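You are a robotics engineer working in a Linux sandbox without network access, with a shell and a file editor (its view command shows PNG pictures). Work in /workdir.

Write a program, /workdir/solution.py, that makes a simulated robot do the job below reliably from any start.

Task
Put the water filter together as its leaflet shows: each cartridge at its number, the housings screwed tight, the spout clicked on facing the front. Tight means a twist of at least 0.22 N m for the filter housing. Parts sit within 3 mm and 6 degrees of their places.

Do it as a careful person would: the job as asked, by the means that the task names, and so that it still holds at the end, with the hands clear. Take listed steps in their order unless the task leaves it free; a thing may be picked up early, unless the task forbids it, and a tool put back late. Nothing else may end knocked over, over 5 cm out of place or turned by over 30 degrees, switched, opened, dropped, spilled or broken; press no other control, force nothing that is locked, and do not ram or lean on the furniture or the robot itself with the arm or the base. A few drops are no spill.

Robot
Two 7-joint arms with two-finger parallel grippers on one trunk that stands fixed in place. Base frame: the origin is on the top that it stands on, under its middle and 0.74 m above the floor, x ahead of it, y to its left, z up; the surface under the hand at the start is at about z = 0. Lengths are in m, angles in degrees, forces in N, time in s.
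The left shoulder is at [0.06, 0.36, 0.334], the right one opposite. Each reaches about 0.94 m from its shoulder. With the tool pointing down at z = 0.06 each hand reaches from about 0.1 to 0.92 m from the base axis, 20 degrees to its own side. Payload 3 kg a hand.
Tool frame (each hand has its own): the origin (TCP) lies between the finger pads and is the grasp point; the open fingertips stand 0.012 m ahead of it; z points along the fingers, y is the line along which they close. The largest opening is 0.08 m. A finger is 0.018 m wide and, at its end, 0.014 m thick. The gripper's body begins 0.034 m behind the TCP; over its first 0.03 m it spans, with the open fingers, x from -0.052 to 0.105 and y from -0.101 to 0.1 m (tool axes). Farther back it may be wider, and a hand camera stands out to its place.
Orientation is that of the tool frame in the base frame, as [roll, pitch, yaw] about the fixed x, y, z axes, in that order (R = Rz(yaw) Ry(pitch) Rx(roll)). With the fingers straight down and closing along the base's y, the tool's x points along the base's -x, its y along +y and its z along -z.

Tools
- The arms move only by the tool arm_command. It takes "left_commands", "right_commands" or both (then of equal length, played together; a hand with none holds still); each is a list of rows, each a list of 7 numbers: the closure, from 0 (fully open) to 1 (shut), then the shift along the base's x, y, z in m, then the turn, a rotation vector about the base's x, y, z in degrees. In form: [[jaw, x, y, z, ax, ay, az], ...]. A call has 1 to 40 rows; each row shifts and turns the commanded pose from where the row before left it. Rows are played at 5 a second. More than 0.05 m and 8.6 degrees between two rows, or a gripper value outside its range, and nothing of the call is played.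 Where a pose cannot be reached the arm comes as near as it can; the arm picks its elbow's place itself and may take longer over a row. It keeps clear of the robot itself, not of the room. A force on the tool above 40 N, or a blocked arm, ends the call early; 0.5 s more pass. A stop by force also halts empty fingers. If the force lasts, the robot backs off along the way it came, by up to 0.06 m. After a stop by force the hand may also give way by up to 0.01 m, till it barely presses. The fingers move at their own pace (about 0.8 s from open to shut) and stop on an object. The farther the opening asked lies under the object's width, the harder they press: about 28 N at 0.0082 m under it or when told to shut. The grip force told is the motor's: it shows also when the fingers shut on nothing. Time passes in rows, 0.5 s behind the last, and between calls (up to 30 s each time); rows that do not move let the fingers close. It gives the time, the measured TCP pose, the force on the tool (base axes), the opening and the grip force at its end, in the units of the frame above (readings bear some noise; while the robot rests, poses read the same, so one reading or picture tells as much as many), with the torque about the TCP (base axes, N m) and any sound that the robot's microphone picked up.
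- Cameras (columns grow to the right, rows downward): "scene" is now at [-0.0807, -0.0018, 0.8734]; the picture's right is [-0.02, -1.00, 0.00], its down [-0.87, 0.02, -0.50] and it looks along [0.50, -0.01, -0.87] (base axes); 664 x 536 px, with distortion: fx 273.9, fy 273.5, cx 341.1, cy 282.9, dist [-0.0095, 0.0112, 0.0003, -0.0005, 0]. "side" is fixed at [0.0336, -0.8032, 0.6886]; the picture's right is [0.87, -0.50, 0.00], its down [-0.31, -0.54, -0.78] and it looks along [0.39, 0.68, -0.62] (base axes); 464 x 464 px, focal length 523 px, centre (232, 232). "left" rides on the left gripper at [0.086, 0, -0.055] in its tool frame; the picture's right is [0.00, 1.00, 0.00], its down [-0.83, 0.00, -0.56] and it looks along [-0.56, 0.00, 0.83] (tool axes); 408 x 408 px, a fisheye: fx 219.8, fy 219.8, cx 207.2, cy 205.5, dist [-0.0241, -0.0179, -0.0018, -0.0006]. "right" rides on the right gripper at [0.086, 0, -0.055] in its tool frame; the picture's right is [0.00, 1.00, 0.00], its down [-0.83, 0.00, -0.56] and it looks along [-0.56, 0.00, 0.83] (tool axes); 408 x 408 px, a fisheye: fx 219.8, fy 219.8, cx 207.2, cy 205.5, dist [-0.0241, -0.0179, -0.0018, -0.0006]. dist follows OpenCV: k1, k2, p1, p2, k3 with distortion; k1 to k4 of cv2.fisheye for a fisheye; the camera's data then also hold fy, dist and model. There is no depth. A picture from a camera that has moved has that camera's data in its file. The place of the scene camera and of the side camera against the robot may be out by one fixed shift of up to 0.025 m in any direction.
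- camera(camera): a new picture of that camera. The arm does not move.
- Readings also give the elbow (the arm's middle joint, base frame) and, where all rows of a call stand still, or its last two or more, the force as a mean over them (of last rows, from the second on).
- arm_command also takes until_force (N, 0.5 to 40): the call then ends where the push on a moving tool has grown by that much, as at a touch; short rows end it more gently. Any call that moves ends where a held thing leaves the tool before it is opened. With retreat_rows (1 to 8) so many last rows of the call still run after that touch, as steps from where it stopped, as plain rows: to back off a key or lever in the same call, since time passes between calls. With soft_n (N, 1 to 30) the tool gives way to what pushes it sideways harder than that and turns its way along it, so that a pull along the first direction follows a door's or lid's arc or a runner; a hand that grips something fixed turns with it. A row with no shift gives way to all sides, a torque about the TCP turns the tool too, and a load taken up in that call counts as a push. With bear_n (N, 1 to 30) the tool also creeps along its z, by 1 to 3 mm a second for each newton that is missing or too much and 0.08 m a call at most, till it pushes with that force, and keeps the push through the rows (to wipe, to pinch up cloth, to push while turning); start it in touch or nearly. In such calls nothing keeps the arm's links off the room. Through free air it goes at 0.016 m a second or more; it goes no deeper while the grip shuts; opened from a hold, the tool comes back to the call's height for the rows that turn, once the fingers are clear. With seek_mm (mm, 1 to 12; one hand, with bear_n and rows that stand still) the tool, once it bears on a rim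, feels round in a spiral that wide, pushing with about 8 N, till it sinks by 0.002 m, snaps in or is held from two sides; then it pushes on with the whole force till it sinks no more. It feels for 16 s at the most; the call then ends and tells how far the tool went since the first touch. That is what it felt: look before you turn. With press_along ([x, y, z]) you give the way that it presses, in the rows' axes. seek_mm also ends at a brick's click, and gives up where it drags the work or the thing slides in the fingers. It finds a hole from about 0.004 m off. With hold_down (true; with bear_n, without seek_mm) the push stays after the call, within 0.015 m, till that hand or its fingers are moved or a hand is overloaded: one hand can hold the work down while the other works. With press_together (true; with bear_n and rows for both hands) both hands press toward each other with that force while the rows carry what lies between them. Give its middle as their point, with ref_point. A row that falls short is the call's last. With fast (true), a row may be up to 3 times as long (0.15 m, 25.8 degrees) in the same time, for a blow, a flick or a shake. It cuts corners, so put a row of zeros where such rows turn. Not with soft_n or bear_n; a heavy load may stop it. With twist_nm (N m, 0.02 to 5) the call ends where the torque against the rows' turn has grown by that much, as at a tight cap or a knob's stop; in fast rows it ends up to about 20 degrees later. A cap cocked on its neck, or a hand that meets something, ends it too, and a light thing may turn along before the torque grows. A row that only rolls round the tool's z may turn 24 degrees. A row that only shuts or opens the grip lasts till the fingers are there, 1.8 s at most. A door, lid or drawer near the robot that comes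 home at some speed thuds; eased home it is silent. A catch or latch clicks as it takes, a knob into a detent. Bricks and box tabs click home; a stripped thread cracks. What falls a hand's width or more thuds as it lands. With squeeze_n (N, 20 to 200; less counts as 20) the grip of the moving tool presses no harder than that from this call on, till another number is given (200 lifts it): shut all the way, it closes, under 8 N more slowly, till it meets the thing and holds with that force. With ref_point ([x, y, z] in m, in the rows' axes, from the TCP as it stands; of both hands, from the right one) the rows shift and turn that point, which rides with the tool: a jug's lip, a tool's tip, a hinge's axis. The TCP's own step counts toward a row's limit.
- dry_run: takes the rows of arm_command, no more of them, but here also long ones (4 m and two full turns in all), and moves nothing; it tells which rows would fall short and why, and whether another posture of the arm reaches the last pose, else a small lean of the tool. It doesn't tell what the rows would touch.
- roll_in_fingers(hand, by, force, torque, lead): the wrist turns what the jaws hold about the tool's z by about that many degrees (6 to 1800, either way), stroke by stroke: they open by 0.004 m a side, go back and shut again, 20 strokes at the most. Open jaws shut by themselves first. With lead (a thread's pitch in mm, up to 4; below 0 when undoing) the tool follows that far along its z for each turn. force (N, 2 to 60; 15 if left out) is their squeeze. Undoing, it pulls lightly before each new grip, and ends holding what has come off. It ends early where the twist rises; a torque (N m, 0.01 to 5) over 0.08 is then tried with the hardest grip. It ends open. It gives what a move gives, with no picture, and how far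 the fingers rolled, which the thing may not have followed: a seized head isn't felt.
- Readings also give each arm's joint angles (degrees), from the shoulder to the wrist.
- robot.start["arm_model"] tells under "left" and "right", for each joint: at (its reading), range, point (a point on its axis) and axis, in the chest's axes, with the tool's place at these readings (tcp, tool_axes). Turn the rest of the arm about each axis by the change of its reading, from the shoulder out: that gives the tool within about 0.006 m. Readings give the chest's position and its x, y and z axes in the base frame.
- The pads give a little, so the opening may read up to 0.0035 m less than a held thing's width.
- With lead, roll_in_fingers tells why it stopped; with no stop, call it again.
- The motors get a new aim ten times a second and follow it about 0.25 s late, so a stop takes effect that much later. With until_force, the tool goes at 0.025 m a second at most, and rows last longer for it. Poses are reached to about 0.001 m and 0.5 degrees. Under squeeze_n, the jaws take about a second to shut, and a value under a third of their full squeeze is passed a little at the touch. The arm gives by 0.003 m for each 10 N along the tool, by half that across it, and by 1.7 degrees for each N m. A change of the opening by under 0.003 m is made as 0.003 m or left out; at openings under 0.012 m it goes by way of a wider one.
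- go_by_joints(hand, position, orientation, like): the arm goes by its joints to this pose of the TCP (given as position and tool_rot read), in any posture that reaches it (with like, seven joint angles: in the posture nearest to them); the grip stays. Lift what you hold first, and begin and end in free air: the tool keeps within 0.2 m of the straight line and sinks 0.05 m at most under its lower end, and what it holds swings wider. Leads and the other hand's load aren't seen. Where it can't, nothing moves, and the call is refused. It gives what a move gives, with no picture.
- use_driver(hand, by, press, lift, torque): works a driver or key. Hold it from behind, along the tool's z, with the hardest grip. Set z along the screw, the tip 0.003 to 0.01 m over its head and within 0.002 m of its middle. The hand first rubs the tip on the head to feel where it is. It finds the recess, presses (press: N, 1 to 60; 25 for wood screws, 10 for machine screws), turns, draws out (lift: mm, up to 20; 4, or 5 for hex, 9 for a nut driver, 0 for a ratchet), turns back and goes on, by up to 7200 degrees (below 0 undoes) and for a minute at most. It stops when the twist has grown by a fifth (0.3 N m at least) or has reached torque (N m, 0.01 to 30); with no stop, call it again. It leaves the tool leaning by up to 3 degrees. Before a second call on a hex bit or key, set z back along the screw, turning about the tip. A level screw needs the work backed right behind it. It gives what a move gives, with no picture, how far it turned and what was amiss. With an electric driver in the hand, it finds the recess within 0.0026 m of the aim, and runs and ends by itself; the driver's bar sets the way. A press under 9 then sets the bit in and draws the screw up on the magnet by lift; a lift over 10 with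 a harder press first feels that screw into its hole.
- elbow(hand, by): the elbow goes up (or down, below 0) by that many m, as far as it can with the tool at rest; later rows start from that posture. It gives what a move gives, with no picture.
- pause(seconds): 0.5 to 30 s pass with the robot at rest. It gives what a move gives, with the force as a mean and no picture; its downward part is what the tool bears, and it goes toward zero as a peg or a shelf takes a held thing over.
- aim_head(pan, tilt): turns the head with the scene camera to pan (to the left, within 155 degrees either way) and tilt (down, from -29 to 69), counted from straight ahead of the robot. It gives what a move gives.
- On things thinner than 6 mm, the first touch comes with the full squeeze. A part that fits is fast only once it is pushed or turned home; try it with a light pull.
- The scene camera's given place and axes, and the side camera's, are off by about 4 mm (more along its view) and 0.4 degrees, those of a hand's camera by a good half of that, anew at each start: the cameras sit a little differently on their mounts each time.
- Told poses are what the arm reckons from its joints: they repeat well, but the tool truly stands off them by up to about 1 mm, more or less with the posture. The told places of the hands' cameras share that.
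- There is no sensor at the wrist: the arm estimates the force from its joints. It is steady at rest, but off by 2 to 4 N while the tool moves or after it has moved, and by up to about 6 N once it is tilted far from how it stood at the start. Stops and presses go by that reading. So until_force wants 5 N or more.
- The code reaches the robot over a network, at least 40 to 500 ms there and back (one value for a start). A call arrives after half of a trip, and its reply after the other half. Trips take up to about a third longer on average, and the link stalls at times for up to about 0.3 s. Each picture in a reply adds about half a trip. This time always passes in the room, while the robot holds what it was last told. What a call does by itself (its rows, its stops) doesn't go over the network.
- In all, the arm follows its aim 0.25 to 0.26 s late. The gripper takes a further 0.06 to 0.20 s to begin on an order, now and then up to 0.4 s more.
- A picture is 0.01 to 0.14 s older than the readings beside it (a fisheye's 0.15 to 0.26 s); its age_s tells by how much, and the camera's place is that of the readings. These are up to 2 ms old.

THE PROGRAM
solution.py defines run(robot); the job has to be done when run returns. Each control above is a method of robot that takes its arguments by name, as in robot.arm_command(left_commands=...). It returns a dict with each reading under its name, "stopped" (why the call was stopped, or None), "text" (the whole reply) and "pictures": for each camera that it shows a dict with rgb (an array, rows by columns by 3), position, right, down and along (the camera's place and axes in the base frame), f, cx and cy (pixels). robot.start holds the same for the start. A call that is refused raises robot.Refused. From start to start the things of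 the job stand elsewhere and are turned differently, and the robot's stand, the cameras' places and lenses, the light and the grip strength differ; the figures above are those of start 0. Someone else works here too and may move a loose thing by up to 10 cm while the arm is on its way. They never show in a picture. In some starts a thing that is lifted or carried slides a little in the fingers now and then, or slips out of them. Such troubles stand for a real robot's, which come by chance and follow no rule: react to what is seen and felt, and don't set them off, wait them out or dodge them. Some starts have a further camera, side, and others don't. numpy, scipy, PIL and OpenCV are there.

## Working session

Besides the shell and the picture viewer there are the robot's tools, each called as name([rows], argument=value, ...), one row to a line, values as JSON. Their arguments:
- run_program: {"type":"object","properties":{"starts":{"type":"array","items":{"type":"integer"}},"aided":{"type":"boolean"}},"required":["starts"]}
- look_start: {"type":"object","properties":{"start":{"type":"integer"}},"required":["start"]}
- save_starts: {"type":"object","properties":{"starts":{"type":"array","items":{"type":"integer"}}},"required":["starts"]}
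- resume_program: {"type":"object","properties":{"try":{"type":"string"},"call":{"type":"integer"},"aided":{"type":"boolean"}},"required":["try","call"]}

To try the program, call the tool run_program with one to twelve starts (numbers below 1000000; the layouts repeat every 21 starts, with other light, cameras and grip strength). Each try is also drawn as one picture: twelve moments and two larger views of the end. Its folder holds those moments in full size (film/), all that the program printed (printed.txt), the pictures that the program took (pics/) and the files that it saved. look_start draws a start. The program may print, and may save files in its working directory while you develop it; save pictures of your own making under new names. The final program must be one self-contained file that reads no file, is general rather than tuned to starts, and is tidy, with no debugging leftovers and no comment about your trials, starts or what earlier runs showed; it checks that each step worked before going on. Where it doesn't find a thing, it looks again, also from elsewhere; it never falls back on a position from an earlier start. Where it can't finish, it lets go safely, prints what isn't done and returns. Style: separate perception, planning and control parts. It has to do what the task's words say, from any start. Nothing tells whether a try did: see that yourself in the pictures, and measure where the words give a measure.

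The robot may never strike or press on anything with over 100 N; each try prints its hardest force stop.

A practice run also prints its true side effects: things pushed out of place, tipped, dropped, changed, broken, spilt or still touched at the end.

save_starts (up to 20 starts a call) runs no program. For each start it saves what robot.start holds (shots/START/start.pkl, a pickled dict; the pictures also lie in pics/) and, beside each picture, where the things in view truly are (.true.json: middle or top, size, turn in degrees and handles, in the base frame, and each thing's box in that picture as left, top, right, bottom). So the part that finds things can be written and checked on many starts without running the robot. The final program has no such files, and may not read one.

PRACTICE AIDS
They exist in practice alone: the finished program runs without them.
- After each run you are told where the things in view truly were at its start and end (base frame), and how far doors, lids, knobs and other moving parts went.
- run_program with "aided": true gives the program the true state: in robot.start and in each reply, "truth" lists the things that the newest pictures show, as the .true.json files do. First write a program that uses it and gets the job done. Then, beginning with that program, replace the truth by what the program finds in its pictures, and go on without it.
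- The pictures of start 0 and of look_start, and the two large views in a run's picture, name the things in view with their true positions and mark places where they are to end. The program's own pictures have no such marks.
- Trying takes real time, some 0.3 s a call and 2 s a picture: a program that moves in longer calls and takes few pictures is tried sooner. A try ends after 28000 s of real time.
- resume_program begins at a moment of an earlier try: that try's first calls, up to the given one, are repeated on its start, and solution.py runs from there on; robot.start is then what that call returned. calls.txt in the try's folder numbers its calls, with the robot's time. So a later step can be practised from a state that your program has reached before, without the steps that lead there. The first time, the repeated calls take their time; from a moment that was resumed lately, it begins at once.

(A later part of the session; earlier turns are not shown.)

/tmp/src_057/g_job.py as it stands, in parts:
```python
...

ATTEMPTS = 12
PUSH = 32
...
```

```bash
cd /workdir; sed -n 330,600p src/e_planning.py
```

```text
        gaps = self.hand_gaps(reaches) if reaches else np.zeros(0)
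        clear = np.flatnonzero(gaps >= LEAST_GAP)
        if not len(clear):
            return []
        index = np.repeat(clear, guesses + 2)
        starts = self.random.uniform(self.arm.low, self.arm.high, (len(clear), guesses + 2, 7))
        starts[:, :, 1:4] = (0, 0, 130) + 0.6 * (starts[:, :, 1:4] - (0, 0, 90))
        starts[:, 0], starts[:, 1, :6] = self.now, READY[:6]
        tools, ways_in, ways_out, costs = (np.array([getattr(reaches[i], name) for i in index])
                                           for name in ("tool", "way_in", "way_out", "cost"))
        halfway = tools.copy()
        halfway[:, :3, 3] += ways_in / 2
        joints, reached = self.arm.solve(halfway, starts.reshape(-1, 7))
        costs = costs + 0.5 * effort(self.now, joints) + effort(READY, joints)
        costs += 12000 * np.maximum(0, 0.014 - gaps[index])
        order = [k for k in np.argsort(costs) if reached[k]]
        balls, options = np.vstack([COARSE_HAND, reaches[0].hand_balls[len(HAND_BALLS)::2]]), []
        while order and len(options) < wanted:
            batch, order = order[:5 * wanted + 10], order[5 * wanted + 10:]
            entry, slack_in = self.follow(joints[batch], tools[batch], ways_in[batch], balls)
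            _, slack_out = self.follow(joints[batch], tools[batch], ways_out[batch], balls)
            for k, slack, posture in zip(batch, np.minimum(slack_in, slack_out), entry):
                if slack > 0:
                    option = copy.copy(reaches[index[k]])
                    option.hand, option.joints = self.hand, posture
                    option.cost = costs[k] + 3000 * max(0, 0.02 - slack)
                    options.append(option)
        return sorted(options, key=lambda option: option.cost)

    def free_roll(self, reach):
        """How far the last joint alone can turn the tool clockwise at the end of a reach, less a reserve."""
        arm = self.arm
        joints = arm.solve(reach.tool, reach.joints)[0] + np.outer(np.arange(0, 320, 10), arm.roll_sense * np.eye(7)[6])
        slack = self.robot_slack(*arm.placed_balls(joints, COARSE_HAND))
        in_range = (joints[:, 6] > arm.low[6] + 5) & (joints[:, 6] < arm.high[6] - 5)
        return 10 * np.argmin(np.r_[(slack > 0) & in_range, False]) - 45


def fits(kind, seat):
    return seat is not None and seat.kind is kind


def by_preference(plans):
    """Plans paired with degrees of caution: a longer way round is better than the closest squeeze."""
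    return [*itertools.product(plans, CAUTIONS[:-1]), *itertools.product(plans, CAUTIONS[-1:])]


def cheapest(reaches):
    return min(filter(None, reaches), key=lambda reach: reach.cost, default=None)


class Planner:
    """Chooses the part, the arm, the grip and the posture for each move. The arm that is not in use is parked."""

    def __init__(self, scene, hands):
        self.scene, self.hands, self.failed, self.barred, self.seatings = scene, hands, [], [], {}
        self.arms = {name: hand.arm for name, hand in hands.items()}
        self.parking = {name: arm.solve(lookout(name, 0.42), READY)[0][0] for name, arm in self.arms.items()}

    def workspace(self, hand, caution, ignored=()):
        things = [thing for thing in self.scene.things() if thing not in ignored]
        return Workspace(hand, self.arms, {**self.parking, hand: self.hands[hand].joints}, things, caution)

    def route(self, hand, goal):
        postures = {name: each.joints for name, each in self.hands.items()}
        load = self.hands[hand].load
        balls = np.vstack([finger_balls(self.hands[hand].gap)] + ([load_balls(load)] if load else []))
        for caution in CAUTIONS:
            route = Workspace(hand, self.arms, postures, self.scene.things(), caution).route(goal, balls)
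            if route:
                return route
        raise Barred(f"there is no clear way for the {hand} arm")

    def best(self, hand, reaches, caution, ignored=()):
        """The cheapest of the reaches that can be made. Those like one that has failed cost more or are left out."""
        def turns_from(reach, others):
            return [length(step_between(reach.tool, other.tool)[3:]) for other in others
                    if other.hand == hand and length(reach.tool[:3, 3] - other.tool[:3, 3]) < 0.03]

        def is_barred(reach):
            turns = turns_from(reach, self.barred)
            return min(turns, default=0) < 12 * len(turns) ** 2

        reaches = [copy.copy(reach) for reach in reaches if not is_barred(reach)]
        for reach in reaches:
            reach.cost += sum(300 * ramp(turned, 60, 10) for turned in turns_from(reach, self.failed + self.barred))
        return cheapest(self.workspace(hand, caution, ignored).workable(reaches))

    def best_of_both(self, reaches):
        found = (cheapest(self.best(hand, reaches, caution) for hand in HANDS) for caution in CAUTIONS)
        return next(filter(None, found), None)

    def out_of_the_way(self, part):
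        """A part and the rest under it do not count as obstacles to picking it up."""
        return [part] + [thing for thing in self.scene.fixtures if thing.kind is REST and part.rests_on(thing)]

    def is_clear(self, reach):
        ignored = self.out_of_the_way(reach.part) if reach.part else ()
        return self.workspace(reach.hand, 1.0, ignored).hand_gaps([reach])[0] > 0

    def seat_targets(self, seat):
        return spun(shift(0, 0, seat.entry + 0.004 if seat.kind is RING else 0) @ self.scene.place_of(seat), seat.kind)

    def seating(self, hand, grip, seat, caution):
        if grip.needs_handover:
            hand, grip = OTHER[hand], upright_grips(CAP)[0]
        key = hand, grip.tool.tobytes(), caution
        if key not in self.seatings:
            self.seatings[key] = self.best(hand, place_reaches(grip, self.seat_targets(seat)), caution)
        return self.seatings[key]

    def picking(self, hand, part, grips, caution, ignored=()):
        return self.best(hand, pick_reaches(part, grips), caution, self.out_of_the_way(part) + list(ignored))

    def direct_pick(self, part, seat, caution, ignored=()):
        """The best way to pick a part up in a grip in which it can be seated."""
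        picks = []
        for hand in HANDS:
            grips = [copy.copy(grip) for grip in grips_on(part) if self.seating(hand, grip, seat, caution)]
            for grip in grips:
                grip.cost += self.seating(hand, grip, seat, caution).cost
            picks.append(self.picking(hand, part, grips, caution, ignored))
        return cheapest(picks)

    def room_at(self, spots, part):
        """How far spots are from all but a part, and from where the arms cannot work."""
        wall = self.scene.base.pose[0, 3] + CORNER_FROM_BASE[0]
        return np.min([nearest_surface(self.scene.things(but=part) + POST, spots), wall - spots[:, 0] - 0.12,
                       nearest_surface([arm.pedestal for arm in self.arms.values()], spots) - 0.08], axis=0)

    def spot_costs(self, spots, part):
        return 0.15 * length(spots - self.scene.base.middle) - np.minimum(self.room_at(spots, part), 0.12)

    def free_spots(self, part):
        """Roomy places for a part on the table near the base, best first."""
        spots, chosen = grid(np.arange(0.16, 0.6, 0.02), np.arange(-0.5, 0.51, 0.02), 0.01), []
        spots = spots[self.room_at(spots, part) > 0.07]
        for spot in spots[np.argsort(self.spot_costs(spots, part))] * (1, 1, 0):
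            if len(chosen) < 6 and all(length(spot - other) > 0.08 for other in chosen):
                chosen.append(spot)
        return chosen

    def leads_on(self, part, seat, caution, ignored):
        """Whether a part that rests there could be seated, or at least turned nearer to upright."""
        lean = LYING if part.lean > 135 else UPRIGHT
        picks = (self.picking(hand, part, grips_to_rest(part, lean), caution, ignored)
                 for hand in HANDS if part.lean > 45)
        return (any(pick and self.staging(pick.hand, pick.grip, None, caution, lean, part) for pick in picks)
                or bool(self.direct_pick(part, seat, caution, ignored)))

    def staging(self, hand, grip, seat, caution, lean, part=None):
        """A way to put a part down on a free spot; the one for the seat has to be of use there."""
        for spot in self.free_spots(part):
            reaches = place_reaches(grip, [shift(spot) @ pose for pose in resting_poses(grip, lean)])
            for _ in range(1 if lean != LYING and grip.kind.symmetric else 4):
                reach = self.best(hand, reaches, caution, [part])
                if not reach:
                    break
                if not fits(grip.kind, seat) or self.leads_on(Thing(grip.kind, reach.target), seat, caution, [part]):
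                    return reach
                reaches = [other for other in reaches if length(step_between(other.target, reach.target)[3:]) > 40]
        return None

    def staged_pick(self, part, seat, caution, lean=UPRIGHT):
        """The best way to pick a part up in a grip in which it can be put down elsewhere."""
        grips = {hand: grips_to_rest(part, lean) for hand in HANDS}
        for _ in range(8):
            pick = cheapest(self.picking(hand, part, grips[hand], caution) for hand in HANDS)
            if not pick or self.staging(pick.hand, pick.grip, seat, caution, lean, part):
                return pick
            grips[pick.hand].remove(pick.grip)
        return None

    def relaid_pick(self, part, seat, caution):
        """The same for a part that cannot be stood up from where it is, and is laid down another way first."""
        return self.staged_pick(part, seat, caution, LYING) if part.lean > 45 else None

    def clearing_pick(self, part, seat, caution):
        """The best way to pick up a neighbour that keeps the hands from a part, alone or with others."""
        def free(*others):
            picks = (self.picking(hand, part, grips_to_rest(part, LYING), caution, others) for hand in HANDS)
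            return self.leads_on(part, seat, caution, others) or part.lean > 45 and any(picks)

        neighbours = sorted((other for other in self.scene.loose if other is not part),
                            key=lambda other: length(other.middle - part.middle))[:3]
        if free() or not free(*neighbours):
            return None
        picks = (plan(other, seat, caution) for other in [*filter(free, neighbours), *neighbours]
                 for plan in (self.staged_pick, self.relaid_pick))
        return next(filter(None, picks), None)

    def shove_cost(self, part, way):
        """The less, the more room the hands would have once a part is shoved that way; None if that way is blocked."""
        others, skin = self.scene.things(but=part) + POST, carry(part.pose, part.kind.skin)
        path = skin + np.outer((0.1, 0.2, 0.4, 0.7, 1), way)[:, None]
        if nearest_surface(others, path).min() < min(nearest_surface(others, skin).min(), 0.003) - 0.003:
            return None
        moved = Thing(part.kind, shift(way) @ part.pose)
        picks = pick_reaches(moved, grips_on(moved))
        gap = self.workspace(HANDS[0], 1.0, [part]).hand_gaps(picks).max() if picks else 0.0
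        return 8000 * (self.spot_costs(moved.middle[None], part)[0] + 0.12) + 40000 * max(0.008 - gap, 0)

    def shoving(self, part):
        """The best way to shove a part a little way towards more room."""
        costs, reaches = {}, []
        for reach in shoving_reaches(part):
            way = tuple(reach.way_out.round(4))
            costs[way] = costs[way] if way in costs else self.shove_cost(part, reach.way_out)
            if costs[way] is not None:
                reach.cost += costs[way]
                reaches.append(reach)
        return cheapest(self.best(hand, reaches, CAUTIONS[-1], [part]) for hand in HANDS)

    def next_pick(self, seat):
        """The best way to get a part for a seat, or at least to get at it; one that lies on the base goes first."""
        parts, self.seatings = [part for part in self.scene.loose if part.kind is seat.kind], {}
        parts = [part for part in parts if part.floor > DECK - 0.005] or parts
        for plan, caution in by_preference((self.direct_pick, self.staged_pick, self.relaid_pick, self.clearing_pick)):
            pick = cheapest(plan(part, seat, caution) for part in parts)
            if pick:
                return pick
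        reach = cheapest(map(self.shoving, parts))
        if not reach:
            raise Lost(f"no {seat.kind.name} is within reach")
        return reach

    def next_place(self, hand, seat):
        """The way to seat what a hand holds, with True, or else to put it down on the table, with False."""
        grip, self.seatings = self.hands[hand].grip, {}
        for goal, caution in by_preference(["seated"] * fits(grip.kind, seat) + [UPRIGHT, LYING, INVERTED]):
            if goal == "seated":
                reach = self.seating(hand, grip, seat, caution)
            else:
                reach = self.staging(hand, grip, seat, caution, goal)
            if reach:
                return reach, goal == "seated"
        raise Setback(f"there is no place for the {grip.kind.name}")

    def meeting(self, hand):
        """Reaches for the hand that holds a cap and for the other, which takes it crosswise from the far end."""
        grip, facing = self.hands[hand].grip, shift(MEETING_POINT) @ turn(X, 90 if hand == "left" else -90)
        giving = self.best(hand, meeting_reaches(grip, [facing @ spin for spin in SPINS]), CAUTIONS[1])
        targets = [giving.target @ turn(Z, heading(grip.tool[:2, 1]) + half) for half in (0, 180) if giving]
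        taking = self.best(OTHER[hand], meeting_reaches(upright_grips(CAP)[0], targets), CAUTIONS[1])
        if not taking:
            raise Setback("the hands cannot meet")
        return giving, taking

    def screwing(self, point, opening):
        """An upright reach for a point, from which the wrist has the longest clockwise stroke, and that stroke."""
        tools = [(shift(point) @ spin @ pointing_down(0), 0) for spin in SPINS[::2]]
        for caution in CAUTIONS:
            found = []
            for hand in HANDS:
                space = self.workspace(hand, caution)
                for reach in space.workable(bare_reaches(tools, opening, 0.09), wanted=30):
                    stroke = space.free_roll(reach)
                    reach.cost += 300 * sum(failed.hand == hand for failed in self.failed[-2:])
                    found += [(reach.cost + 1e5 / stroke, reach, stroke)] if stroke > 50 else []
            if found:
                return min(found, key=lambda option: option[0])[1:]
        raise Setback("no hand can turn the housing")
```

```bash
cd /workdir; sed -i 's/^ATTEMPTS = 12$/ATTEMPTS = 16/' src/g_job.py; ./build.sh; awk 'length>120' solution.py | wc -l; python -m pyflakes solution.py 2>&1 | head; grep -n -i -E "open\(|truth|pickle|debug|trial|start [0-9]|TODO" solution.py | head; sed -n 1,60p solution.py; cp solution.py /tmp/final_a.py
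```

```text
2454 solution.py
0
python3.13: No module named pyflakes
"""Assembles the water filter: rings, cartridges, caps, housings, spout.

The file has five parts: geometry, the models of things and robot, perception, planning and control,
followed by the job itself. Lengths are in metres, angles in degrees, poses are 4 x 4 matrices.
"""
import contextlib
import copy
import functools
import itertools
import operator

import cv2
import numpy as np
from scipy.ndimage import gaussian_filter
from scipy.spatial import ConvexHull
from scipy.spatial.transform import Rotation

HANDS = ("left", "right")
OTHER = {"left": "right", "right": "left"}
X, Y, Z = np.eye(3)


class Setback(Exception):
    """A step did not work out; it may be tried again."""


class Lost(Setback):
    """Something is not where it was believed to be, so the table has to be looked over again."""


class Barred(Setback):
    """An arm cannot get where it was meant to go."""


# ======================================================================================
# Geometry
# ======================================================================================

def shift(*offset):
    pose = np.eye(4)
    pose[:3, 3] = np.ravel(offset)
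    return pose


def turn(axis, degrees=1.0):
    pose = np.eye(4)
    pose[:3, :3] = Rotation.from_rotvec(np.multiply(axis, degrees), degrees=True).as_matrix()
    return pose


def frame(position, axes):
    pose = shift(position)
    pose[:3, :3] = axes
    return pose


def inverse(pose):
    return frame(-pose[:3, 3] @ pose[:3, :3], pose[:3, :3].T)
```

run_program(starts=[100,101,102,103,104,105,106,107,108,109], aided=false)

```text
start 100: the program ran to its end; ended at 1330 s after 738 calls; force stops 0; side effects: none; picture: runs/058_start100/film.png
truly, at the start (base frame, m): sealing ring middle [0.309, 0.13, 0.021], turned -89.0 degrees; sediment cartridge middle [0.471, 0.213, 0.048], turned 153.0 degrees; end cap middle [0.524, -0.514, 0.007], turned -125.0 degrees; sealing ring middle [0.381, 0.131, 0.021], turned -89.0 degrees; carbon cartridge middle [0.322, 0.253, 0.048], turned -149.0 degrees; end cap middle [0.169, -0.202, 0.007], turned -144.0 degrees; sealing ring middle [0.453, 0.133, 0.021], turned -89.0 degrees; block cartridge middle [0.37, 0.375, 0.048], turned -51.0 degrees; end cap middle [0.207, -0.392, 0.007], turned -137.0 degrees; filter housing middle [0.305, -0.331, 0.052], turned -92.0 degrees; filter housing middle [0.393, -0.358, 0.026], turned -91.0 degrees; filter housing middle [0.572, -0.237, 0.052], turned -91.0 degrees; filter spout middle [0.488, -0.079, 0.031], turned -147.0 degrees; filter leaflet middle [0.651, 0.068, 0.133], turned -91.0 degrees; seal rest middle [0.381, 0.131, 0.009], turned -89.0 degrees; water filter base middle [0.32, -0.093, 0.03], turned -90.0 degrees
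truly, at the end (base frame, m): sealing ring middle [0.317, -0.168, 0.04], turned -60.0 degrees; sediment cartridge middle [0.319, 0.012, 0.086], turned 107.0 degrees; end cap middle [0.319, 0.012, 0.132], turned -53.0 degrees; sealing ring middle [0.318, 0.013, 0.04], turned -135.0 degrees; carbon cartridge middle [0.318, -0.077, 0.086], turned -178.0 degrees; sealing ring middle [0.318, -0.078, 0.04], turned -135.0 degrees; block cartridge middle [0.318, -0.168, 0.086], turned 155.0 degrees; end cap middle [0.318, -0.168, 0.132], turned -94.0 degrees; filter housing middle [0.318, -0.077, 0.095], turned -142.0 degrees; filter housing middle [0.318, -0.167, 0.095], turned -42.0 degrees; filter housing middle [0.319, 0.013, 0.095], turned -53.0 degrees; filter spout middle [0.293, -0.231, 0.069], turned -91.0 degrees
housing 3: the housing is not down and tight
The water filter is put together.

start 101: the program ran to its end; ended at 1124 s after 638 calls; force stops 0; side effects: none; picture: runs/058_start101/film.png
truly, at the start (base frame, m): sealing ring middle [0.261, 0.239, 0.021], turned -87.0 degrees; sediment cartridge middle [0.316, 0.374, 0.048], turned -74.0 degrees; end cap middle [0.347, -0.408, 0.007], turned 18.0 degrees; sealing ring middle [0.333, 0.242, 0.021], turned -87.0 degrees; carbon cartridge middle [0.231, 0.328, 0.048], turned -96.0 degrees; end cap middle [0.102, -0.072, 0.007], turned 114.0 degrees; sealing ring middle [0.405, 0.246, 0.021], turned -87.0 degrees; block cartridge middle [0.379, 0.435, 0.048], turned -75.0 degrees; end cap middle [0.173, -0.182, 0.007], turned 118.0 degrees; filter housing middle [0.258, -0.214, 0.026], turned -141.0 degrees; filter housing middle [0.344, -0.225, 0.052], turned -84.0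 degrees; filter housing middle [0.466, -0.245, 0.026], turned -56.0 degrees; filter spout middle [0.409, -0.005, 0.031], turned -163.0 degrees; filter leaflet middle [0.583, 0.101, 0.133], turned -94.0 degrees; seal rest middle [0.333, 0.242, 0.009], turned -87.0 degrees; water filter base middle [0.27, 0.007, 0.03], turned -90.0 degrees
truly, at the end (base frame, m): sealing ring middle [0.27, -0.069, 0.04], turned 172.0 degrees; sediment cartridge middle [0.27, 0.111, 0.086], turned -123.0 degrees; end cap middle [0.27, 0.111, 0.132], turned 76.0 degrees; sealing ring middle [0.269, 0.021, 0.04], turned -145.0 degrees; carbon cartridge middle [0.27, 0.021, 0.086], turned -126.0 degrees; end cap middle [0.269, 0.021, 0.132], turned 82.0 degrees; sealing ring middle [0.271, 0.111, 0.04], turned 159.0 degrees; block cartridge middle [0.269, -0.07, 0.086], turned -121.0 degrees; end cap middle [0.269, -0.07, 0.132], turned 87.0 degrees; filter housing middle [0.269, -0.069, 0.095], turned -40.0 degrees; filter housing middle [0.27, 0.111, 0.095], turned -14.0 degrees; filter housing middle [0.27, 0.021, 0.095], turned -66.0 degrees; filter spout middle [0.244, -0.133, 0.069], turned -91.0 degrees; seal rest middle [0.333, 0.243, 0.009], turned -87.0 degrees; filter leaflet middle [0.583, 0.101, 0.133], turned -94.0 degrees
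The water filter is put together.

start 102: the program ran to its end; ended at 1276 s after 653 calls; force stops 0; side effects: none; picture: runs/058_start102/film.png
truly, at the start (base frame, m): sealing ring middle [0.361, 0.233, 0.021], turned -91.0 degrees; sediment cartridge middle [0.366, 0.323, 0.048], turned -116.0 degrees; end cap middle [0.356, -0.404, 0.007], turned 138.0 degrees; sealing ring middle [0.433, 0.231, 0.021], turned -91.0 degrees; carbon cartridge middle [0.238, 0.343, 0.048], turned -35.0 degrees; end cap middle [0.235, -0.228, 0.007], turned 172.0 degrees; sealing ring middle [0.505, 0.23, 0.021], turned -91.0 degrees; block cartridge middle [0.376, 0.403, 0.048], turned -5.0 degrees; end cap middle [0.479, -0.306, 0.007], turned -157.0 degrees; filter housing middle [0.354, -0.219, 0.052], turned -94.0 degrees; filter housing middle [0.445, -0.219, 0.052], turned -75.0 degrees; filter housing middle [0.559, -0.224, 0.052], turned -78.0 degrees; filter spout middle [0.465, -0.101, 0.031], turned -173.0 degrees; filter leaflet middle [0.679, 0.102, 0.133], turned -94.0 degrees; seal rest middle [0.433, 0.231, 0.009], turned -91.0 degrees; water filter base middle [0.37, 0.007, 0.03], turned -90.0 degrees
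truly, at the end (base frame, m): sealing ring middle [0.368, -0.067, 0.04], turned -66.0 degrees; sediment cartridge middle [0.369, 0.112, 0.086], turned -145.0 degrees; end cap middle [0.369, 0.022, 0.132], turned -160.0 degrees; sealing ring middle [0.369, 0.022, 0.04], turned -108.0 degrees; carbon cartridge middle [0.369, 0.022, 0.086], turned -62.0 degrees; end cap middle [0.368, -0.069, 0.132], turned 143.0 degrees; sealing ring middle [0.368, 0.113, 0.04], turned -102.0 degrees; block cartridge middle [0.369, -0.068, 0.086], turned -110.0 degrees; end cap middle [0.37, 0.113, 0.132], turned -112.0 degrees; filter housing middle [0.369, -0.068, 0.095], turned -71.0 degrees; filter housing middle [0.369, 0.022, 0.095], turned -38.0 degrees; filter housing middle [0.368, 0.112, 0.095], turned -23.0 degrees; filter spout middle [0.345, -0.132, 0.069], turned -90.0 degrees; seal rest middle [0.433, 0.231, 0.009], turned -92.0 degrees
housing 3: the right hand was stopped: stopped in row 9 (right hand): the held thing left the tool; the commanded pose is now the measured one
The water filter is put together.

start 103: the program ran to its end; ended at 1123 s after 587 calls; force stops 0; side effects: none; picture: runs/058_start103/film.png
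truly, at the start (base frame, m): sealing ring middle [0.3, 0.305, 0.021], turned -97.0 degrees; sediment cartridge middle [0.402, 0.435, 0.048], turned -119.0 degrees; end cap middle [0.497, -0.204, 0.007], turned -35.0 degrees; sealing ring middle [0.371, 0.296, 0.021], turned -97.0 degrees; carbon cartridge middle [0.209, 0.402, 0.048], turned -91.0 degrees; end cap middle [0.232, -0.244, 0.007], turned -167.0 degrees; sealing ring middle [0.443, 0.287, 0.021], turned -97.0 degrees; block cartridge middle [0.522, 0.506, 0.048], turned -168.0 degrees; end cap middle [0.429, -0.379, 0.007], turned -134.0 degrees; filter housing middle [0.157, -0.078, 0.052], turned -83.0 degrees; filter housing middle [0.442, -0.048, 0.052], turned -67.0 degrees; filter housing middle [0.353, -0.214, 0.052], turned -41.0 degrees; filter spout middle [0.485, 0.075, 0.031], turned -135.0 degrees; filter leaflet middle [0.653, 0.215, 0.133], turned -87.0 degrees; water filter base middle [0.32, 0.057, 0.03], turned -90.0 degrees; seal rest middle [0.371, 0.296, 0.009], turned -97.0 degrees
truly, at the end (base frame, m): sealing ring middle [0.32, -0.018, 0.04], turned 140.0 degrees; sediment cartridge middle [0.32, 0.162, 0.086], turned -150.0 degrees; end cap middle [0.321, 0.162, 0.132], turned 26.0 degrees; sealing ring middle [0.32, 0.073, 0.04], turned -111.0 degrees; carbon cartridge middle [0.32, 0.073, 0.086], turned -149.0 degrees; end cap middle [0.32, -0.017, 0.132], turned 147.0 degrees; sealing ring middle [0.319, 0.162, 0.04], turned -174.0 degrees; block cartridge middle [0.319, -0.017, 0.086], turned 116.0 degrees; end cap middle [0.321, 0.072, 0.132], turned -80.0 degrees; filter housing middle [0.32, 0.073, 0.095], turned -90.0 degrees; filter housing middle [0.32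, 0.163, 0.095], turned -44.0 degrees; filter housing middle [0.32, -0.017, 0.095], turned -20.0 degrees; filter spout middle [0.295, -0.082, 0.069], turned -90.0 degrees; seal rest middle [0.371, 0.296, 0.009], turned -97.0 degrees; filter leaflet middle [0.653, 0.215, 0.133], turned -87.0 degrees
The water filter is put together.

start 104: the program ran to its end; ended at 1401 s after 737 calls; force stops 0; side effects: none; picture: runs/058_start104/film.png
truly, at the start (base frame, m): sealing ring middle [0.247, 0.25, 0.021], turned -92.0 degrees; sediment cartridge middle [0.368, 0.379, 0.048], turned -92.0 degrees; end cap middle [0.258, -0.478, 0.007], turned 96.0 degrees; sealing ring middle [0.319, 0.247, 0.021], turned -92.0 degrees; carbon cartridge middle [0.166, 0.204, 0.048], turned -47.0 degrees; end cap middle [0.342, -0.321, 0.007], turned -70.0 degrees; sealing ring middle [0.39, 0.245, 0.021], turned -92.0 degrees; block cartridge middle [0.288, 0.43, 0.048], turned -174.0 degrees; end cap middle [0.097, -0.042, 0.007], turned 162.0 degrees; filter housing middle [0.204, -0.268, 0.052], turned -103.0 degrees; filter housing middle [0.344, -0.21, 0.026], turned 162.0 degrees; filter housing middle [0.441, -0.221, 0.052], turned -80.0 degrees; filter spout middle [0.406, -0.05, 0.031], turned -126.0 degrees; filter leaflet middle [0.6, 0.089, 0.133], turned -92.0 degrees; seal rest middle [0.319, 0.247, 0.009], turned -92.0 degrees; water filter base middle [0.27, 0.007, 0.03], turned -90.0 degrees
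truly, at the end (base frame, m): sealing ring middle [0.27, -0.071, 0.04], turned -63.0 degrees; sediment cartridge middle [0.269, 0.11, 0.086], turned -137.0 degrees; end cap middle [0.269, 0.02, 0.132], turned 140.0 degrees; sealing ring middle [0.269, 0.02, 0.04], turned -19.0 degrees; carbon cartridge middle [0.269, 0.02, 0.086], turned -24.0 degrees; end cap middle [0.27, 0.11, 0.132], turned -9.0 degrees; sealing ring middle [0.269, 0.11, 0.04], turned 12.0 degrees; block cartridge middle [0.269, -0.07, 0.086], turned 155.0 degrees; end cap middle [0.27, -0.07, 0.132], turned 163.0 degrees; filter housing middle [0.269, 0.02, 0.095], turned 176.0 degrees; filter housing middle [0.27, -0.07, 0.095], turned 72.0 degrees; filter housing middle [0.269, 0.11, 0.095], turned -40.0 degrees; filter spout middle [0.245, -0.135, 0.069], turned -89.0 degrees; seal rest middle [0.318, 0.247, 0.009], turned -92.0 degrees
ring 1: the left arm was stopped: stopped (left hand): the held thing left the tool; the commanded pose is now the measured one
ring 1: the fingers missed the ring
housing 3: the left arm was stopped: stopped (left hand): the held thing left the tool; the commanded pose is now the measured one
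housing 3: the right hand was stopped: stopped in row 10 (right hand): the force on the tool changed by as much as was asked; the commanded pose now lies on the row's line, as far along as the tool got
The water filter is put together.

start 105: the program ran to its end; ended at 1029 s after 617 calls; force stops 0; side effects: none; picture: runs/058_start105/film.png
truly, at the start (base frame, m): sealing ring middle [0.368, 0.168, 0.021], turned -93.0 degrees; sediment cartridge middle [0.361, 0.303, 0.048], turned -61.0 degrees; end cap middle [0.376, -0.506, 0.007], turned 13.0 degrees; sealing ring middle [0.44, 0.164, 0.021], turned -93.0 degrees; carbon cartridge middle [0.291, 0.144, 0.048], turned -48.0 degrees; end cap middle [0.478, -0.432, 0.007], turned 24.0 degrees; sealing ring middle [0.512, 0.16, 0.021], turned -93.0 degrees; block cartridge middle [0.491, 0.348, 0.048], turned 77.0 degrees; end cap middle [0.236, -0.396, 0.007], turned -145.0 degrees; filter housing middle [0.242, -0.228, 0.052], turned -92.0 degrees; filter housing middle [0.409, -0.342, 0.026], turned -133.0 degrees; filter housing middle [0.531, -0.291, 0.052], turned -93.0 degrees; filter spout middle [0.506, -0.052, 0.031], turned -126.0 degrees; seal rest middle [0.44, 0.164, 0.009], turned -93.0 degrees; filter leaflet middle [0.695, -0.046, 0.133], turned -92.0 degrees; water filter base middle [0.37, -0.093, 0.03], turned -90.0 degrees
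truly, at the end (base frame, m): sealing ring middle [0.367, -0.165, 0.04], turned -45.0 degrees; sediment cartridge middle [0.368, 0.015, 0.086], turned -105.0 degrees; end cap middle [0.367, -0.076, 0.132], turned 73.0 degrees; sealing ring middle [0.367, 0.014, 0.04], turned -122.0 degrees; carbon cartridge middle [0.368, -0.075, 0.086], turned -80.0 degrees; end cap middle [0.369, 0.014, 0.132], turned 114.0 degrees; sealing ring middle [0.368, -0.076, 0.04], turned -170.0 degrees; block cartridge middle [0.367, -0.166, 0.086], turned 1.0 degrees; end cap middle [0.368, -0.165, 0.132], turned -116.0 degrees; filter housing middle [0.368, -0.076, 0.095], turned -100.0 degrees; filter housing middle [0.368, -0.166, 0.095], turned 26.0 degrees; filter housing middle [0.368, 0.014, 0.095], turned -55.0 degrees; filter spout middle [0.343, -0.23, 0.069], turned -90.0 degrees; seal rest middle [0.441, 0.164, 0.009], turned -93.0 degrees
The water filter is put together.

start 106: the program ran to its end; ended at 1187 s after 628 calls; force stops 0; side effects: none; picture: runs/058_start106/film.png
truly, at the start (base frame, m): sealing ring middle [0.305, 0.334, 0.021], turned -90.0 degrees; sediment cartridge middle [0.482, 0.476, 0.048], turned 4.0 degrees; end cap middle [0.392, -0.191, 0.007], turned -169.0 degrees; sealing ring middle [0.377, 0.333, 0.021], turned -90.0 degrees; carbon cartridge middle [0.222, 0.409, 0.048], turned -56.0 degrees; end cap middle [0.205, -0.322, 0.007], turned -39.0 degrees; sealing ring middle [0.449, 0.333, 0.021], turned -90.0 degrees; block cartridge middle [0.328, 0.419, 0.048], turned -41.0 degrees; end cap middle [0.532, -0.186, 0.007], turned 53.0 degrees; filter housing middle [0.191, -0.11, 0.026], turned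 -18.0 degrees; filter housing middle [0.315, -0.122, 0.052], turned -59.0 degrees; filter housing middle [0.562, -0.052, 0.052], turned -45.0 degrees; filter spout middle [0.452, 0.036, 0.01], turned -83.0 degrees; filter leaflet middle [0.638, 0.23, 0.133], turned -87.0 degrees; water filter base middle [0.32, 0.107, 0.03], turned -90.0 degrees; seal rest middle [0.377, 0.333, 0.009], turned -90.0 degrees
truly, at the end (base frame, m): sealing ring middle [0.321, 0.032, 0.04], turned -67.0 degrees; sediment cartridge middle [0.321, 0.212, 0.086], turned -107.0 degrees; end cap middle [0.321, 0.122, 0.132], turned -125.0 degrees; sealing ring middle [0.321, 0.123, 0.04], turned -68.0 degrees; carbon cartridge middle [0.32, 0.122, 0.086], turned -132.0 degrees; end cap middle [0.321, 0.032, 0.132], turned -99.0 degrees; sealing ring middle [0.321, 0.212, 0.04], turned -31.0 degrees; block cartridge middle [0.321, 0.032, 0.086], turned -84.0 degrees; end cap middle [0.321, 0.212, 0.132], turned 111.0 degrees; filter housing middle [0.32, 0.032, 0.095], turned -53.0 degrees; filter housing middle [0.32, 0.212, 0.095], turned -36.0 degrees; filter housing middle [0.32, 0.122, 0.095], turned -5.0 degrees; filter spout middle [0.295, -0.031, 0.069], turned -92.0 degrees; seal rest middle [0.379, 0.335, 0.009], turned -91.0 degrees; filter leaflet middle [0.638, 0.23, 0.133], turned -87.0 degrees
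The water filter is put together.

start 107: the program ran to its end; ended at 1261 s after 696 calls; force stops 0; side effects: none; picture: runs/058_start107/film.png
truly, at the start (base frame, m): sealing ring middle [0.186, 0.259, 0.021], turned -101.0 degrees; sediment cartridge middle [0.474, 0.326, 0.048], turned 49.0 degrees; end cap middle [0.154, -0.118, 0.007], turned 43.0 degrees; sealing ring middle [0.256, 0.245, 0.021], turned -101.0 degrees; carbon cartridge middle [0.253, 0.353, 0.048], turned 166.0 degrees; end cap middle [0.083, -0.119, 0.007], turned 63.0 degrees; sealing ring middle [0.327, 0.231, 0.021], turned -101.0 degrees; block cartridge middle [0.41, 0.416, 0.048], turned 170.0 degrees; end cap middle [0.263, -0.36, 0.007], turned 52.0 degrees; filter housing middle [0.241, -0.272, 0.052], turned -58.0 degrees; filter housing middle [0.341, -0.215, 0.026], turned 109.0 degrees; filter housing middle [0.439, -0.156, 0.052], turned -75.0 degrees; filter spout middle [0.409, -0.036, 0.01], turned 145.0 degrees; filter leaflet middle [0.6, 0.004, 0.133], turned -90.0 degrees; seal rest middle [0.256, 0.245, 0.009], turned -101.0 degrees; water filter base middle [0.27, 0.007, 0.03], turned -90.0 degrees
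truly, at the end (base frame, m): sealing ring middle [0.27, -0.068, 0.04], turned -54.0 degrees; sediment cartridge middle [0.27, 0.112, 0.086], turned 6.0 degrees; end cap middle [0.27, 0.113, 0.132], turned 177.0 degrees; sealing ring middle [0.27, 0.022, 0.04], turned 148.0 degrees; carbon cartridge middle [0.27, 0.021, 0.086], turned 136.0 degrees; end cap middle [0.27, -0.069, 0.132], turned 92.0 degrees; sealing ring middle [0.269, 0.112, 0.04], turned -50.0 degrees; block cartridge middle [0.27, -0.069, 0.086], turned 93.0 degrees; end cap middle [0.27, 0.021, 0.132], turned 96.0 degrees; filter housing middle [0.27, 0.022, 0.095], turned -68.0 degrees; filter housing middle [0.27, -0.068, 0.095], turned -75.0 degrees; filter housing middle [0.27, 0.112, 0.095], turned -3.0 degrees; filter spout middle [0.245, -0.133, 0.069], turned -89.0 degrees; seal rest middle [0.254, 0.244, 0.009], turned -100.0 degrees
spout: the right hand was stopped: stopped in row 5 (right hand): the held thing left the tool; the commanded pose is now the measured one
The water filter is put together.

start 108: the program ran to its end; ended at 1386 s after 655 calls; force stops 0; side effects: none; picture: runs/058_start108/film.png
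truly, at the start (base frame, m): sealing ring middle [0.269, 0.235, 0.021], turned -93.0 degrees; sediment cartridge middle [0.413, 0.331, 0.048], turned 11.0 degrees; end cap middle [0.045, -0.223, 0.007], turned 152.0 degrees; sealing ring middle [0.341, 0.231, 0.021], turned -93.0 degrees; carbon cartridge middle [0.302, 0.325, 0.048], turned -59.0 degrees; end cap middle [0.123, -0.11, 0.007], turned -20.0 degrees; sealing ring middle [0.413, 0.228, 0.021], turned -93.0 degrees; block cartridge middle [0.288, 0.446, 0.048], turned -33.0 degrees; end cap middle [0.4, -0.336, 0.007], turned -166.0 degrees; filter housing middle [0.227, -0.272, 0.026], turned 55.0 degrees; filter housing middle [0.346, -0.267, 0.052], turned -94.0 degrees; filter housing middle [0.448, -0.231, 0.026], turned -147.0 degrees; filter spout middle [0.403, -0.075, 0.031], turned 172.0 degrees; filter leaflet middle [0.578, 0.091, 0.133], turned -86.0 degrees; seal rest middle [0.341, 0.231, 0.009], turned -93.0 degrees; water filter base middle [0.27, 0.007, 0.03], turned -90.0 degrees
truly, at the end (base frame, m): sealing ring middle [0.271, 0.024, 0.04], turned 157.0 degrees; sediment cartridge middle [0.27, 0.114, 0.086], turned -95.0 degrees; end cap middle [0.271, -0.067, 0.132], turned 48.0 degrees; sealing ring middle [0.271, 0.114, 0.04], turned -110.0 degrees; carbon cartridge middle [0.271, 0.024, 0.086], turned -59.0 degrees; end cap middle [0.272, 0.024, 0.132], turned -66.0 degrees; sealing ring middle [0.27, -0.067, 0.04], turned -156.0 degrees; block cartridge middle [0.271, -0.066, 0.086], turned -61.0 degrees; end cap middle [0.271, 0.114, 0.132], turned -139.0 degrees; filter housing middle [0.271, 0.024, 0.095], turned -70.0 degrees; filter housing middle [0.271,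 0.114, 0.095], turned -26.0 degrees; filter housing middle [0.271, -0.066, 0.095], turned -50.0 degrees; filter spout middle [0.246, -0.13, 0.069], turned -90.0 degrees; seal rest middle [0.342, 0.231, 0.009], turned -93.0 degrees; filter leaflet middle [0.578, 0.091, 0.133], turned -86.0 degrees
housing 3: the base is not where it was
The water filter is put together.

start 109: the program ran to its end; ended at 1114 s after 642 calls; force stops 0; side effects: none; picture: runs/058_start109/film.png
truly, at the start (base frame, m): sealing ring middle [0.306, 0.205, 0.021], turned -98.0 degrees; sediment cartridge middle [0.327, 0.286, 0.048], turned -117.0 degrees; end cap middle [0.228, -0.319, 0.007], turned 23.0 degrees; sealing ring middle [0.377, 0.195, 0.021], turned -98.0 degrees; carbon cartridge middle [0.181, 0.282, 0.048], turned -48.0 degrees; end cap middle [0.539, -0.387, 0.007], turned -62.0 degrees; sealing ring middle [0.449, 0.185, 0.021], turned -98.0 degrees; block cartridge middle [0.365, 0.357, 0.048], turned -131.0 degrees; end cap middle [0.446, -0.358, 0.007], turned 153.0 degrees; filter housing middle [0.201, -0.185, 0.052], turned -113.0 degrees; filter housing middle [0.308, -0.313, 0.052], turned -47.0 degrees; filter housing middle [0.439, -0.209, 0.026], turned 94.0 degrees; filter spout middle [0.462, -0.002, 0.031], turned -172.0 degrees; filter leaflet middle [0.618, 0.085, 0.133], turned -90.0 degrees; seal rest middle [0.377, 0.195, 0.009], turned -98.0 degrees
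truly, at the end (base frame, m): sealing ring middle [0.319, -0.117, 0.04], turned -69.0 degrees; sediment cartridge middle [0.32, 0.062, 0.086], turned -162.0 degrees; end cap middle [0.321, -0.117, 0.132], turned 55.0 degrees; sealing ring middle [0.319, 0.062, 0.041], turned -140.0 degrees; carbon cartridge middle [0.32, -0.027, 0.086], turned -106.0 degrees; end cap middle [0.32, 0.061, 0.132], turned 12.0 degrees; sealing ring middle [0.319, -0.028, 0.04], turned -154.0 degrees; block cartridge middle [0.32, -0.118, 0.086], turned 124.0 degrees; end cap middle [0.32, -0.028, 0.132], turned -165.0 degrees; filter housing middle [0.32, -0.028, 0.095], turned -150.0 degrees; filter housing middle [0.319, 0.062, 0.095], turned -82.0 degrees; filter housing middle [0.32, -0.118, 0.095], turned -39.0 degrees; filter spout middle [0.295, -0.181, 0.069], turned -90.0 degrees; seal rest middle [0.378, 0.194, 0.009], turned -98.0 degrees
The water filter is put together.
```

```bash
cd /workdir; cmp solution.py /tmp/final_a.py && echo same; ls runs | tail -10; ls runs/058_start100; for s in 100 104 108; do echo "== $s"; cat runs/058_start$s/printed.txt | cut -c1-220; done; tail -5 runs/058_start100/calls.txt | cut -c1-250
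```

```text
same
058_start100
058_start101
058_start102
058_start103
058_start104
058_start105
058_start106
058_start107
058_start108
058_start109
calls.txt
film
film.png
pics
printed.txt
solution.py
== 100
housing 3: the housing is not down and tight
The water filter is put together.
== 104
ring 1: the left arm was stopped: stopped (left hand): the held thing left the tool; the commanded pose is now the measured one
ring 1: the fingers missed the ring
housing 3: the left arm was stopped: stopped (left hand): the held thing left the tool; the commanded pose is now the measured one
housing 3: the right hand was stopped: stopped in row 10 (right hand): the force on the tool changed by as much as was asked; the commanded pose now lies on the row's line, as far along as the tool got
The water filter is put together.
== 108
housing 3: the base is not where it was
The water filter is put together.
734 1323.6 s arm_command
735 1325.6 s arm_command
736 1325.9 s camera
737 1328.4 s go_by_joints
738 1330.2 s go_by_joints
```

View /workdir/runs/058_start100/film.png

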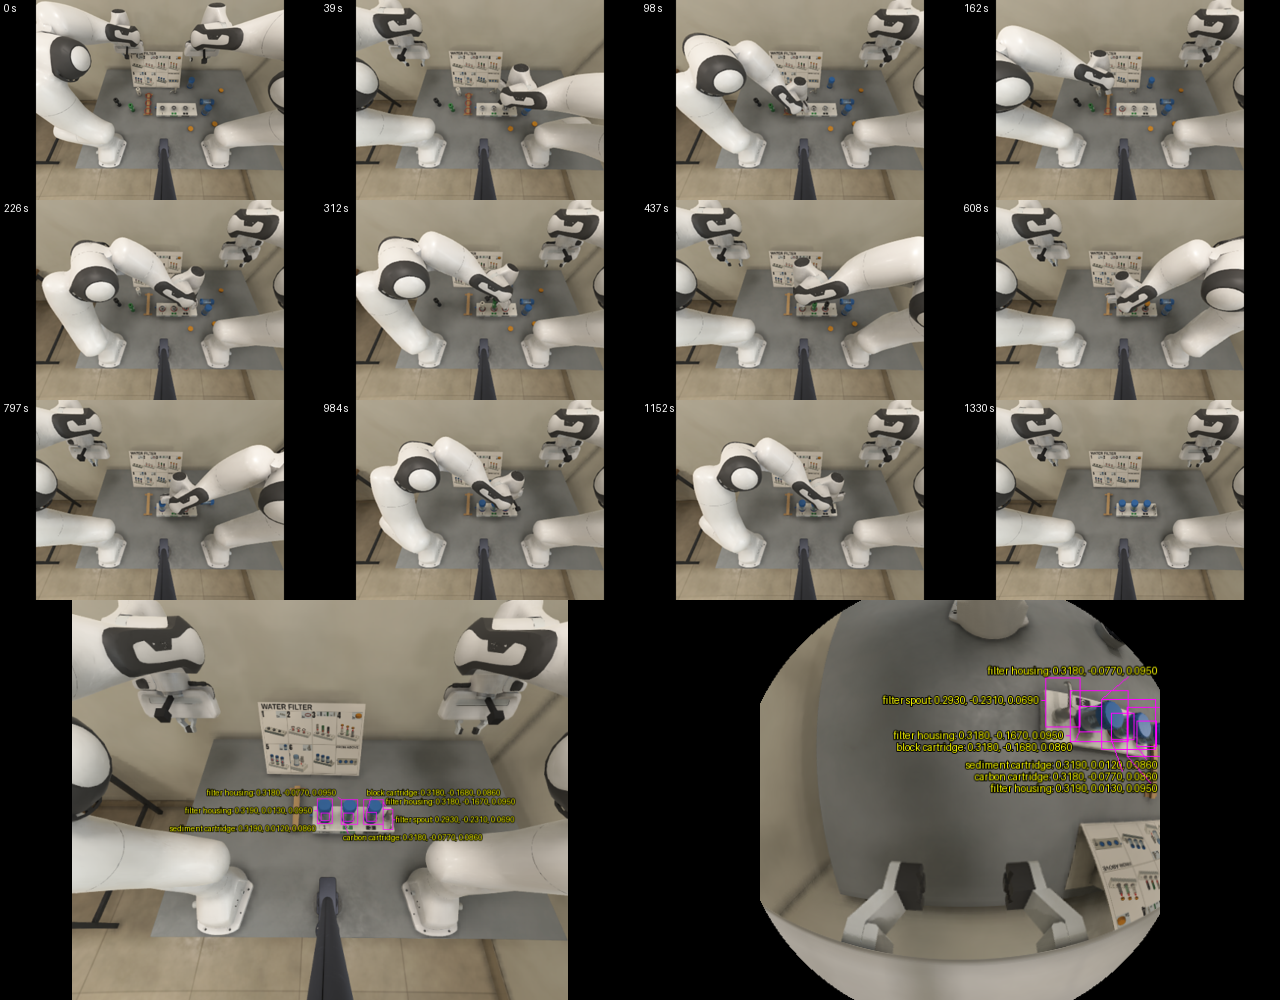

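```bash
cd /workdir; ls runs/058_start100/film; ls runs/058_start100/pics | wc -l; ls runs/058_start100/pics | tail -5; cat > /tmp/ends.py <<'E'
import sys
from PIL import Image, ImageDraw
runs = sys.argv[1:]
tiles = []
import glob
for r in runs:
    f = sorted(glob.glob(r + "/film/*"))
    f = [x for x in f if x.endswith((".png", ".jpg"))]
    im = Image.open(r + "/film.png").convert("RGB").crop((170, 670, 500, 930)).resize((396, 312))
    ImageDraw.Draw(im).text((4, 4), r.split("/")[-1], fill=(255, 0, 0))
    tiles.append(im)
W = 4
out = Image.new("RGB", (396 * W, 312 * ((len(tiles) + W - 1) // W)))
for i, t in enumerate(tiles):
    out.paste(t, (396 * (i % W), 312 * (i // W)))
out.save("v/a.png")
E
python /tmp/ends.py runs/058_start10*; grep -n camera runs/058_start100/calls.txt | awk '$2>520 && $2<900' | head -40
```

```text
00_0s.png
01_39s.png
02_98s.png
03_162s.png
04_226s.png
05_312s.png
06_437s.png
07_608s.png
08_797s.png
09_984s.png
10_1152s.png
11_1330s.png
188
780_right.png
782_right.json
782_right.png
794_right.json
794_right.png
329:329 553.9 s camera
331:331 557.4 s camera
335:335 565.3 s camera
338:338 567.8 s camera
340:340 569.4 s camera
354:354 594.0 s camera
408:408 727.9 s camera
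410:410 731.6 s camera
414:414 740.0 s camera
417:417 743.2 s camera
419:419 744.9 s camera
430:430 763.8 s camera
485:485 898.4 s camera
```

View /workdir/v/a.png

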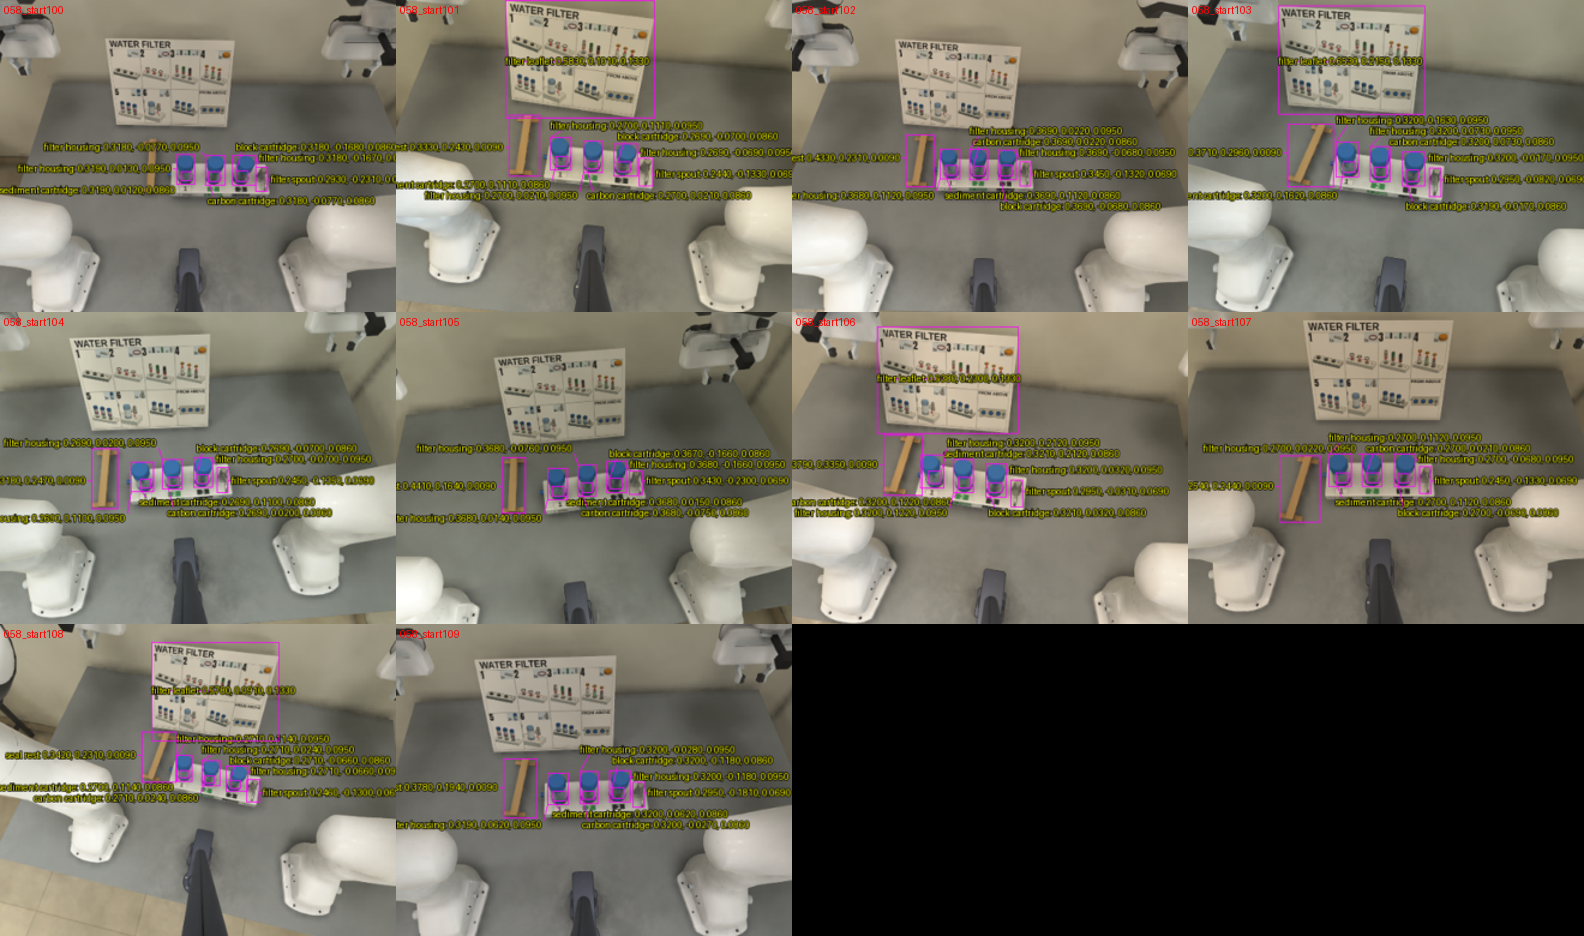

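```bash
cd /workdir; ls runs/058_start100/pics | grep png | tr '\n' ' '; python - <<'E'
from PIL import Image, ImageDraw
import glob
fs = sorted(glob.glob("runs/058_start100/pics/*.png"))
sel = [f for f in fs if 355 <= int(f.split("/")[-1][:3]) <= 470][:12]
out = Image.new("RGB", (408*4, 408*((len(sel)+3)//4)))
for i, f in enumerate(sel):
    im = Image.open(f).convert("RGB").resize((408,408)); ImageDraw.Draw(im).text((4,4), f.split("/")[-1], fill=(255,0,0))
    out.paste(im, (408*(i%4), 408*(i//4)))
out.save("v/a.png")
E
```

```text
000_left.png 000_right.png 000_scene.png 000_side.png 006_right.png 007_left.png 009_left.png 012_left.png 014_left.png 017_left.png 021_right.png 024_right.png 026_right.png 029_right.png 036_left.png 038_left.png 046_left.png 050_left.png 052_left.png 062_left.png 064_left.png 076_left.png 089_left.png 094_left.png 096_left.png 104_left.png 107_left.png 109_left.png 116_left.png 118_left.png 130_left.png 134_left.png 137_left.png 145_left.png 148_left.png 150_left.png 153_left.png 156_left.png 171_left.png 176_left.png 178_left.png 182_left.png 186_left.png 188_left.png 205_left.png 207_left.png 211_left.png 214_left.png 217_left.png 234_left.png 236_left.png 242_left.png 245_left.png 247_left.png 269_right.png 271_right.png 275_right.png 278_right.png 280_right.png 303_left.png 305_left.png 309_left.png 312_left.png 314_left.png 340_right.png 342_right.png 347_right.png 351_right.png 353_right.png 371_right.png 373_right.png 377_right.png 380_right.png 383_right.png 397_right.png 455_right.png 457_right.png 461_right.png 464_right.png 466_right.png 478_right.png 536_right.png 538_right.png 544_right.png 548_right.png 550_right.png 564_left.png 713_right.png 771_right.png 773_right.png 777_right.png 780_right.png 782_right.png 794_right.png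 
```

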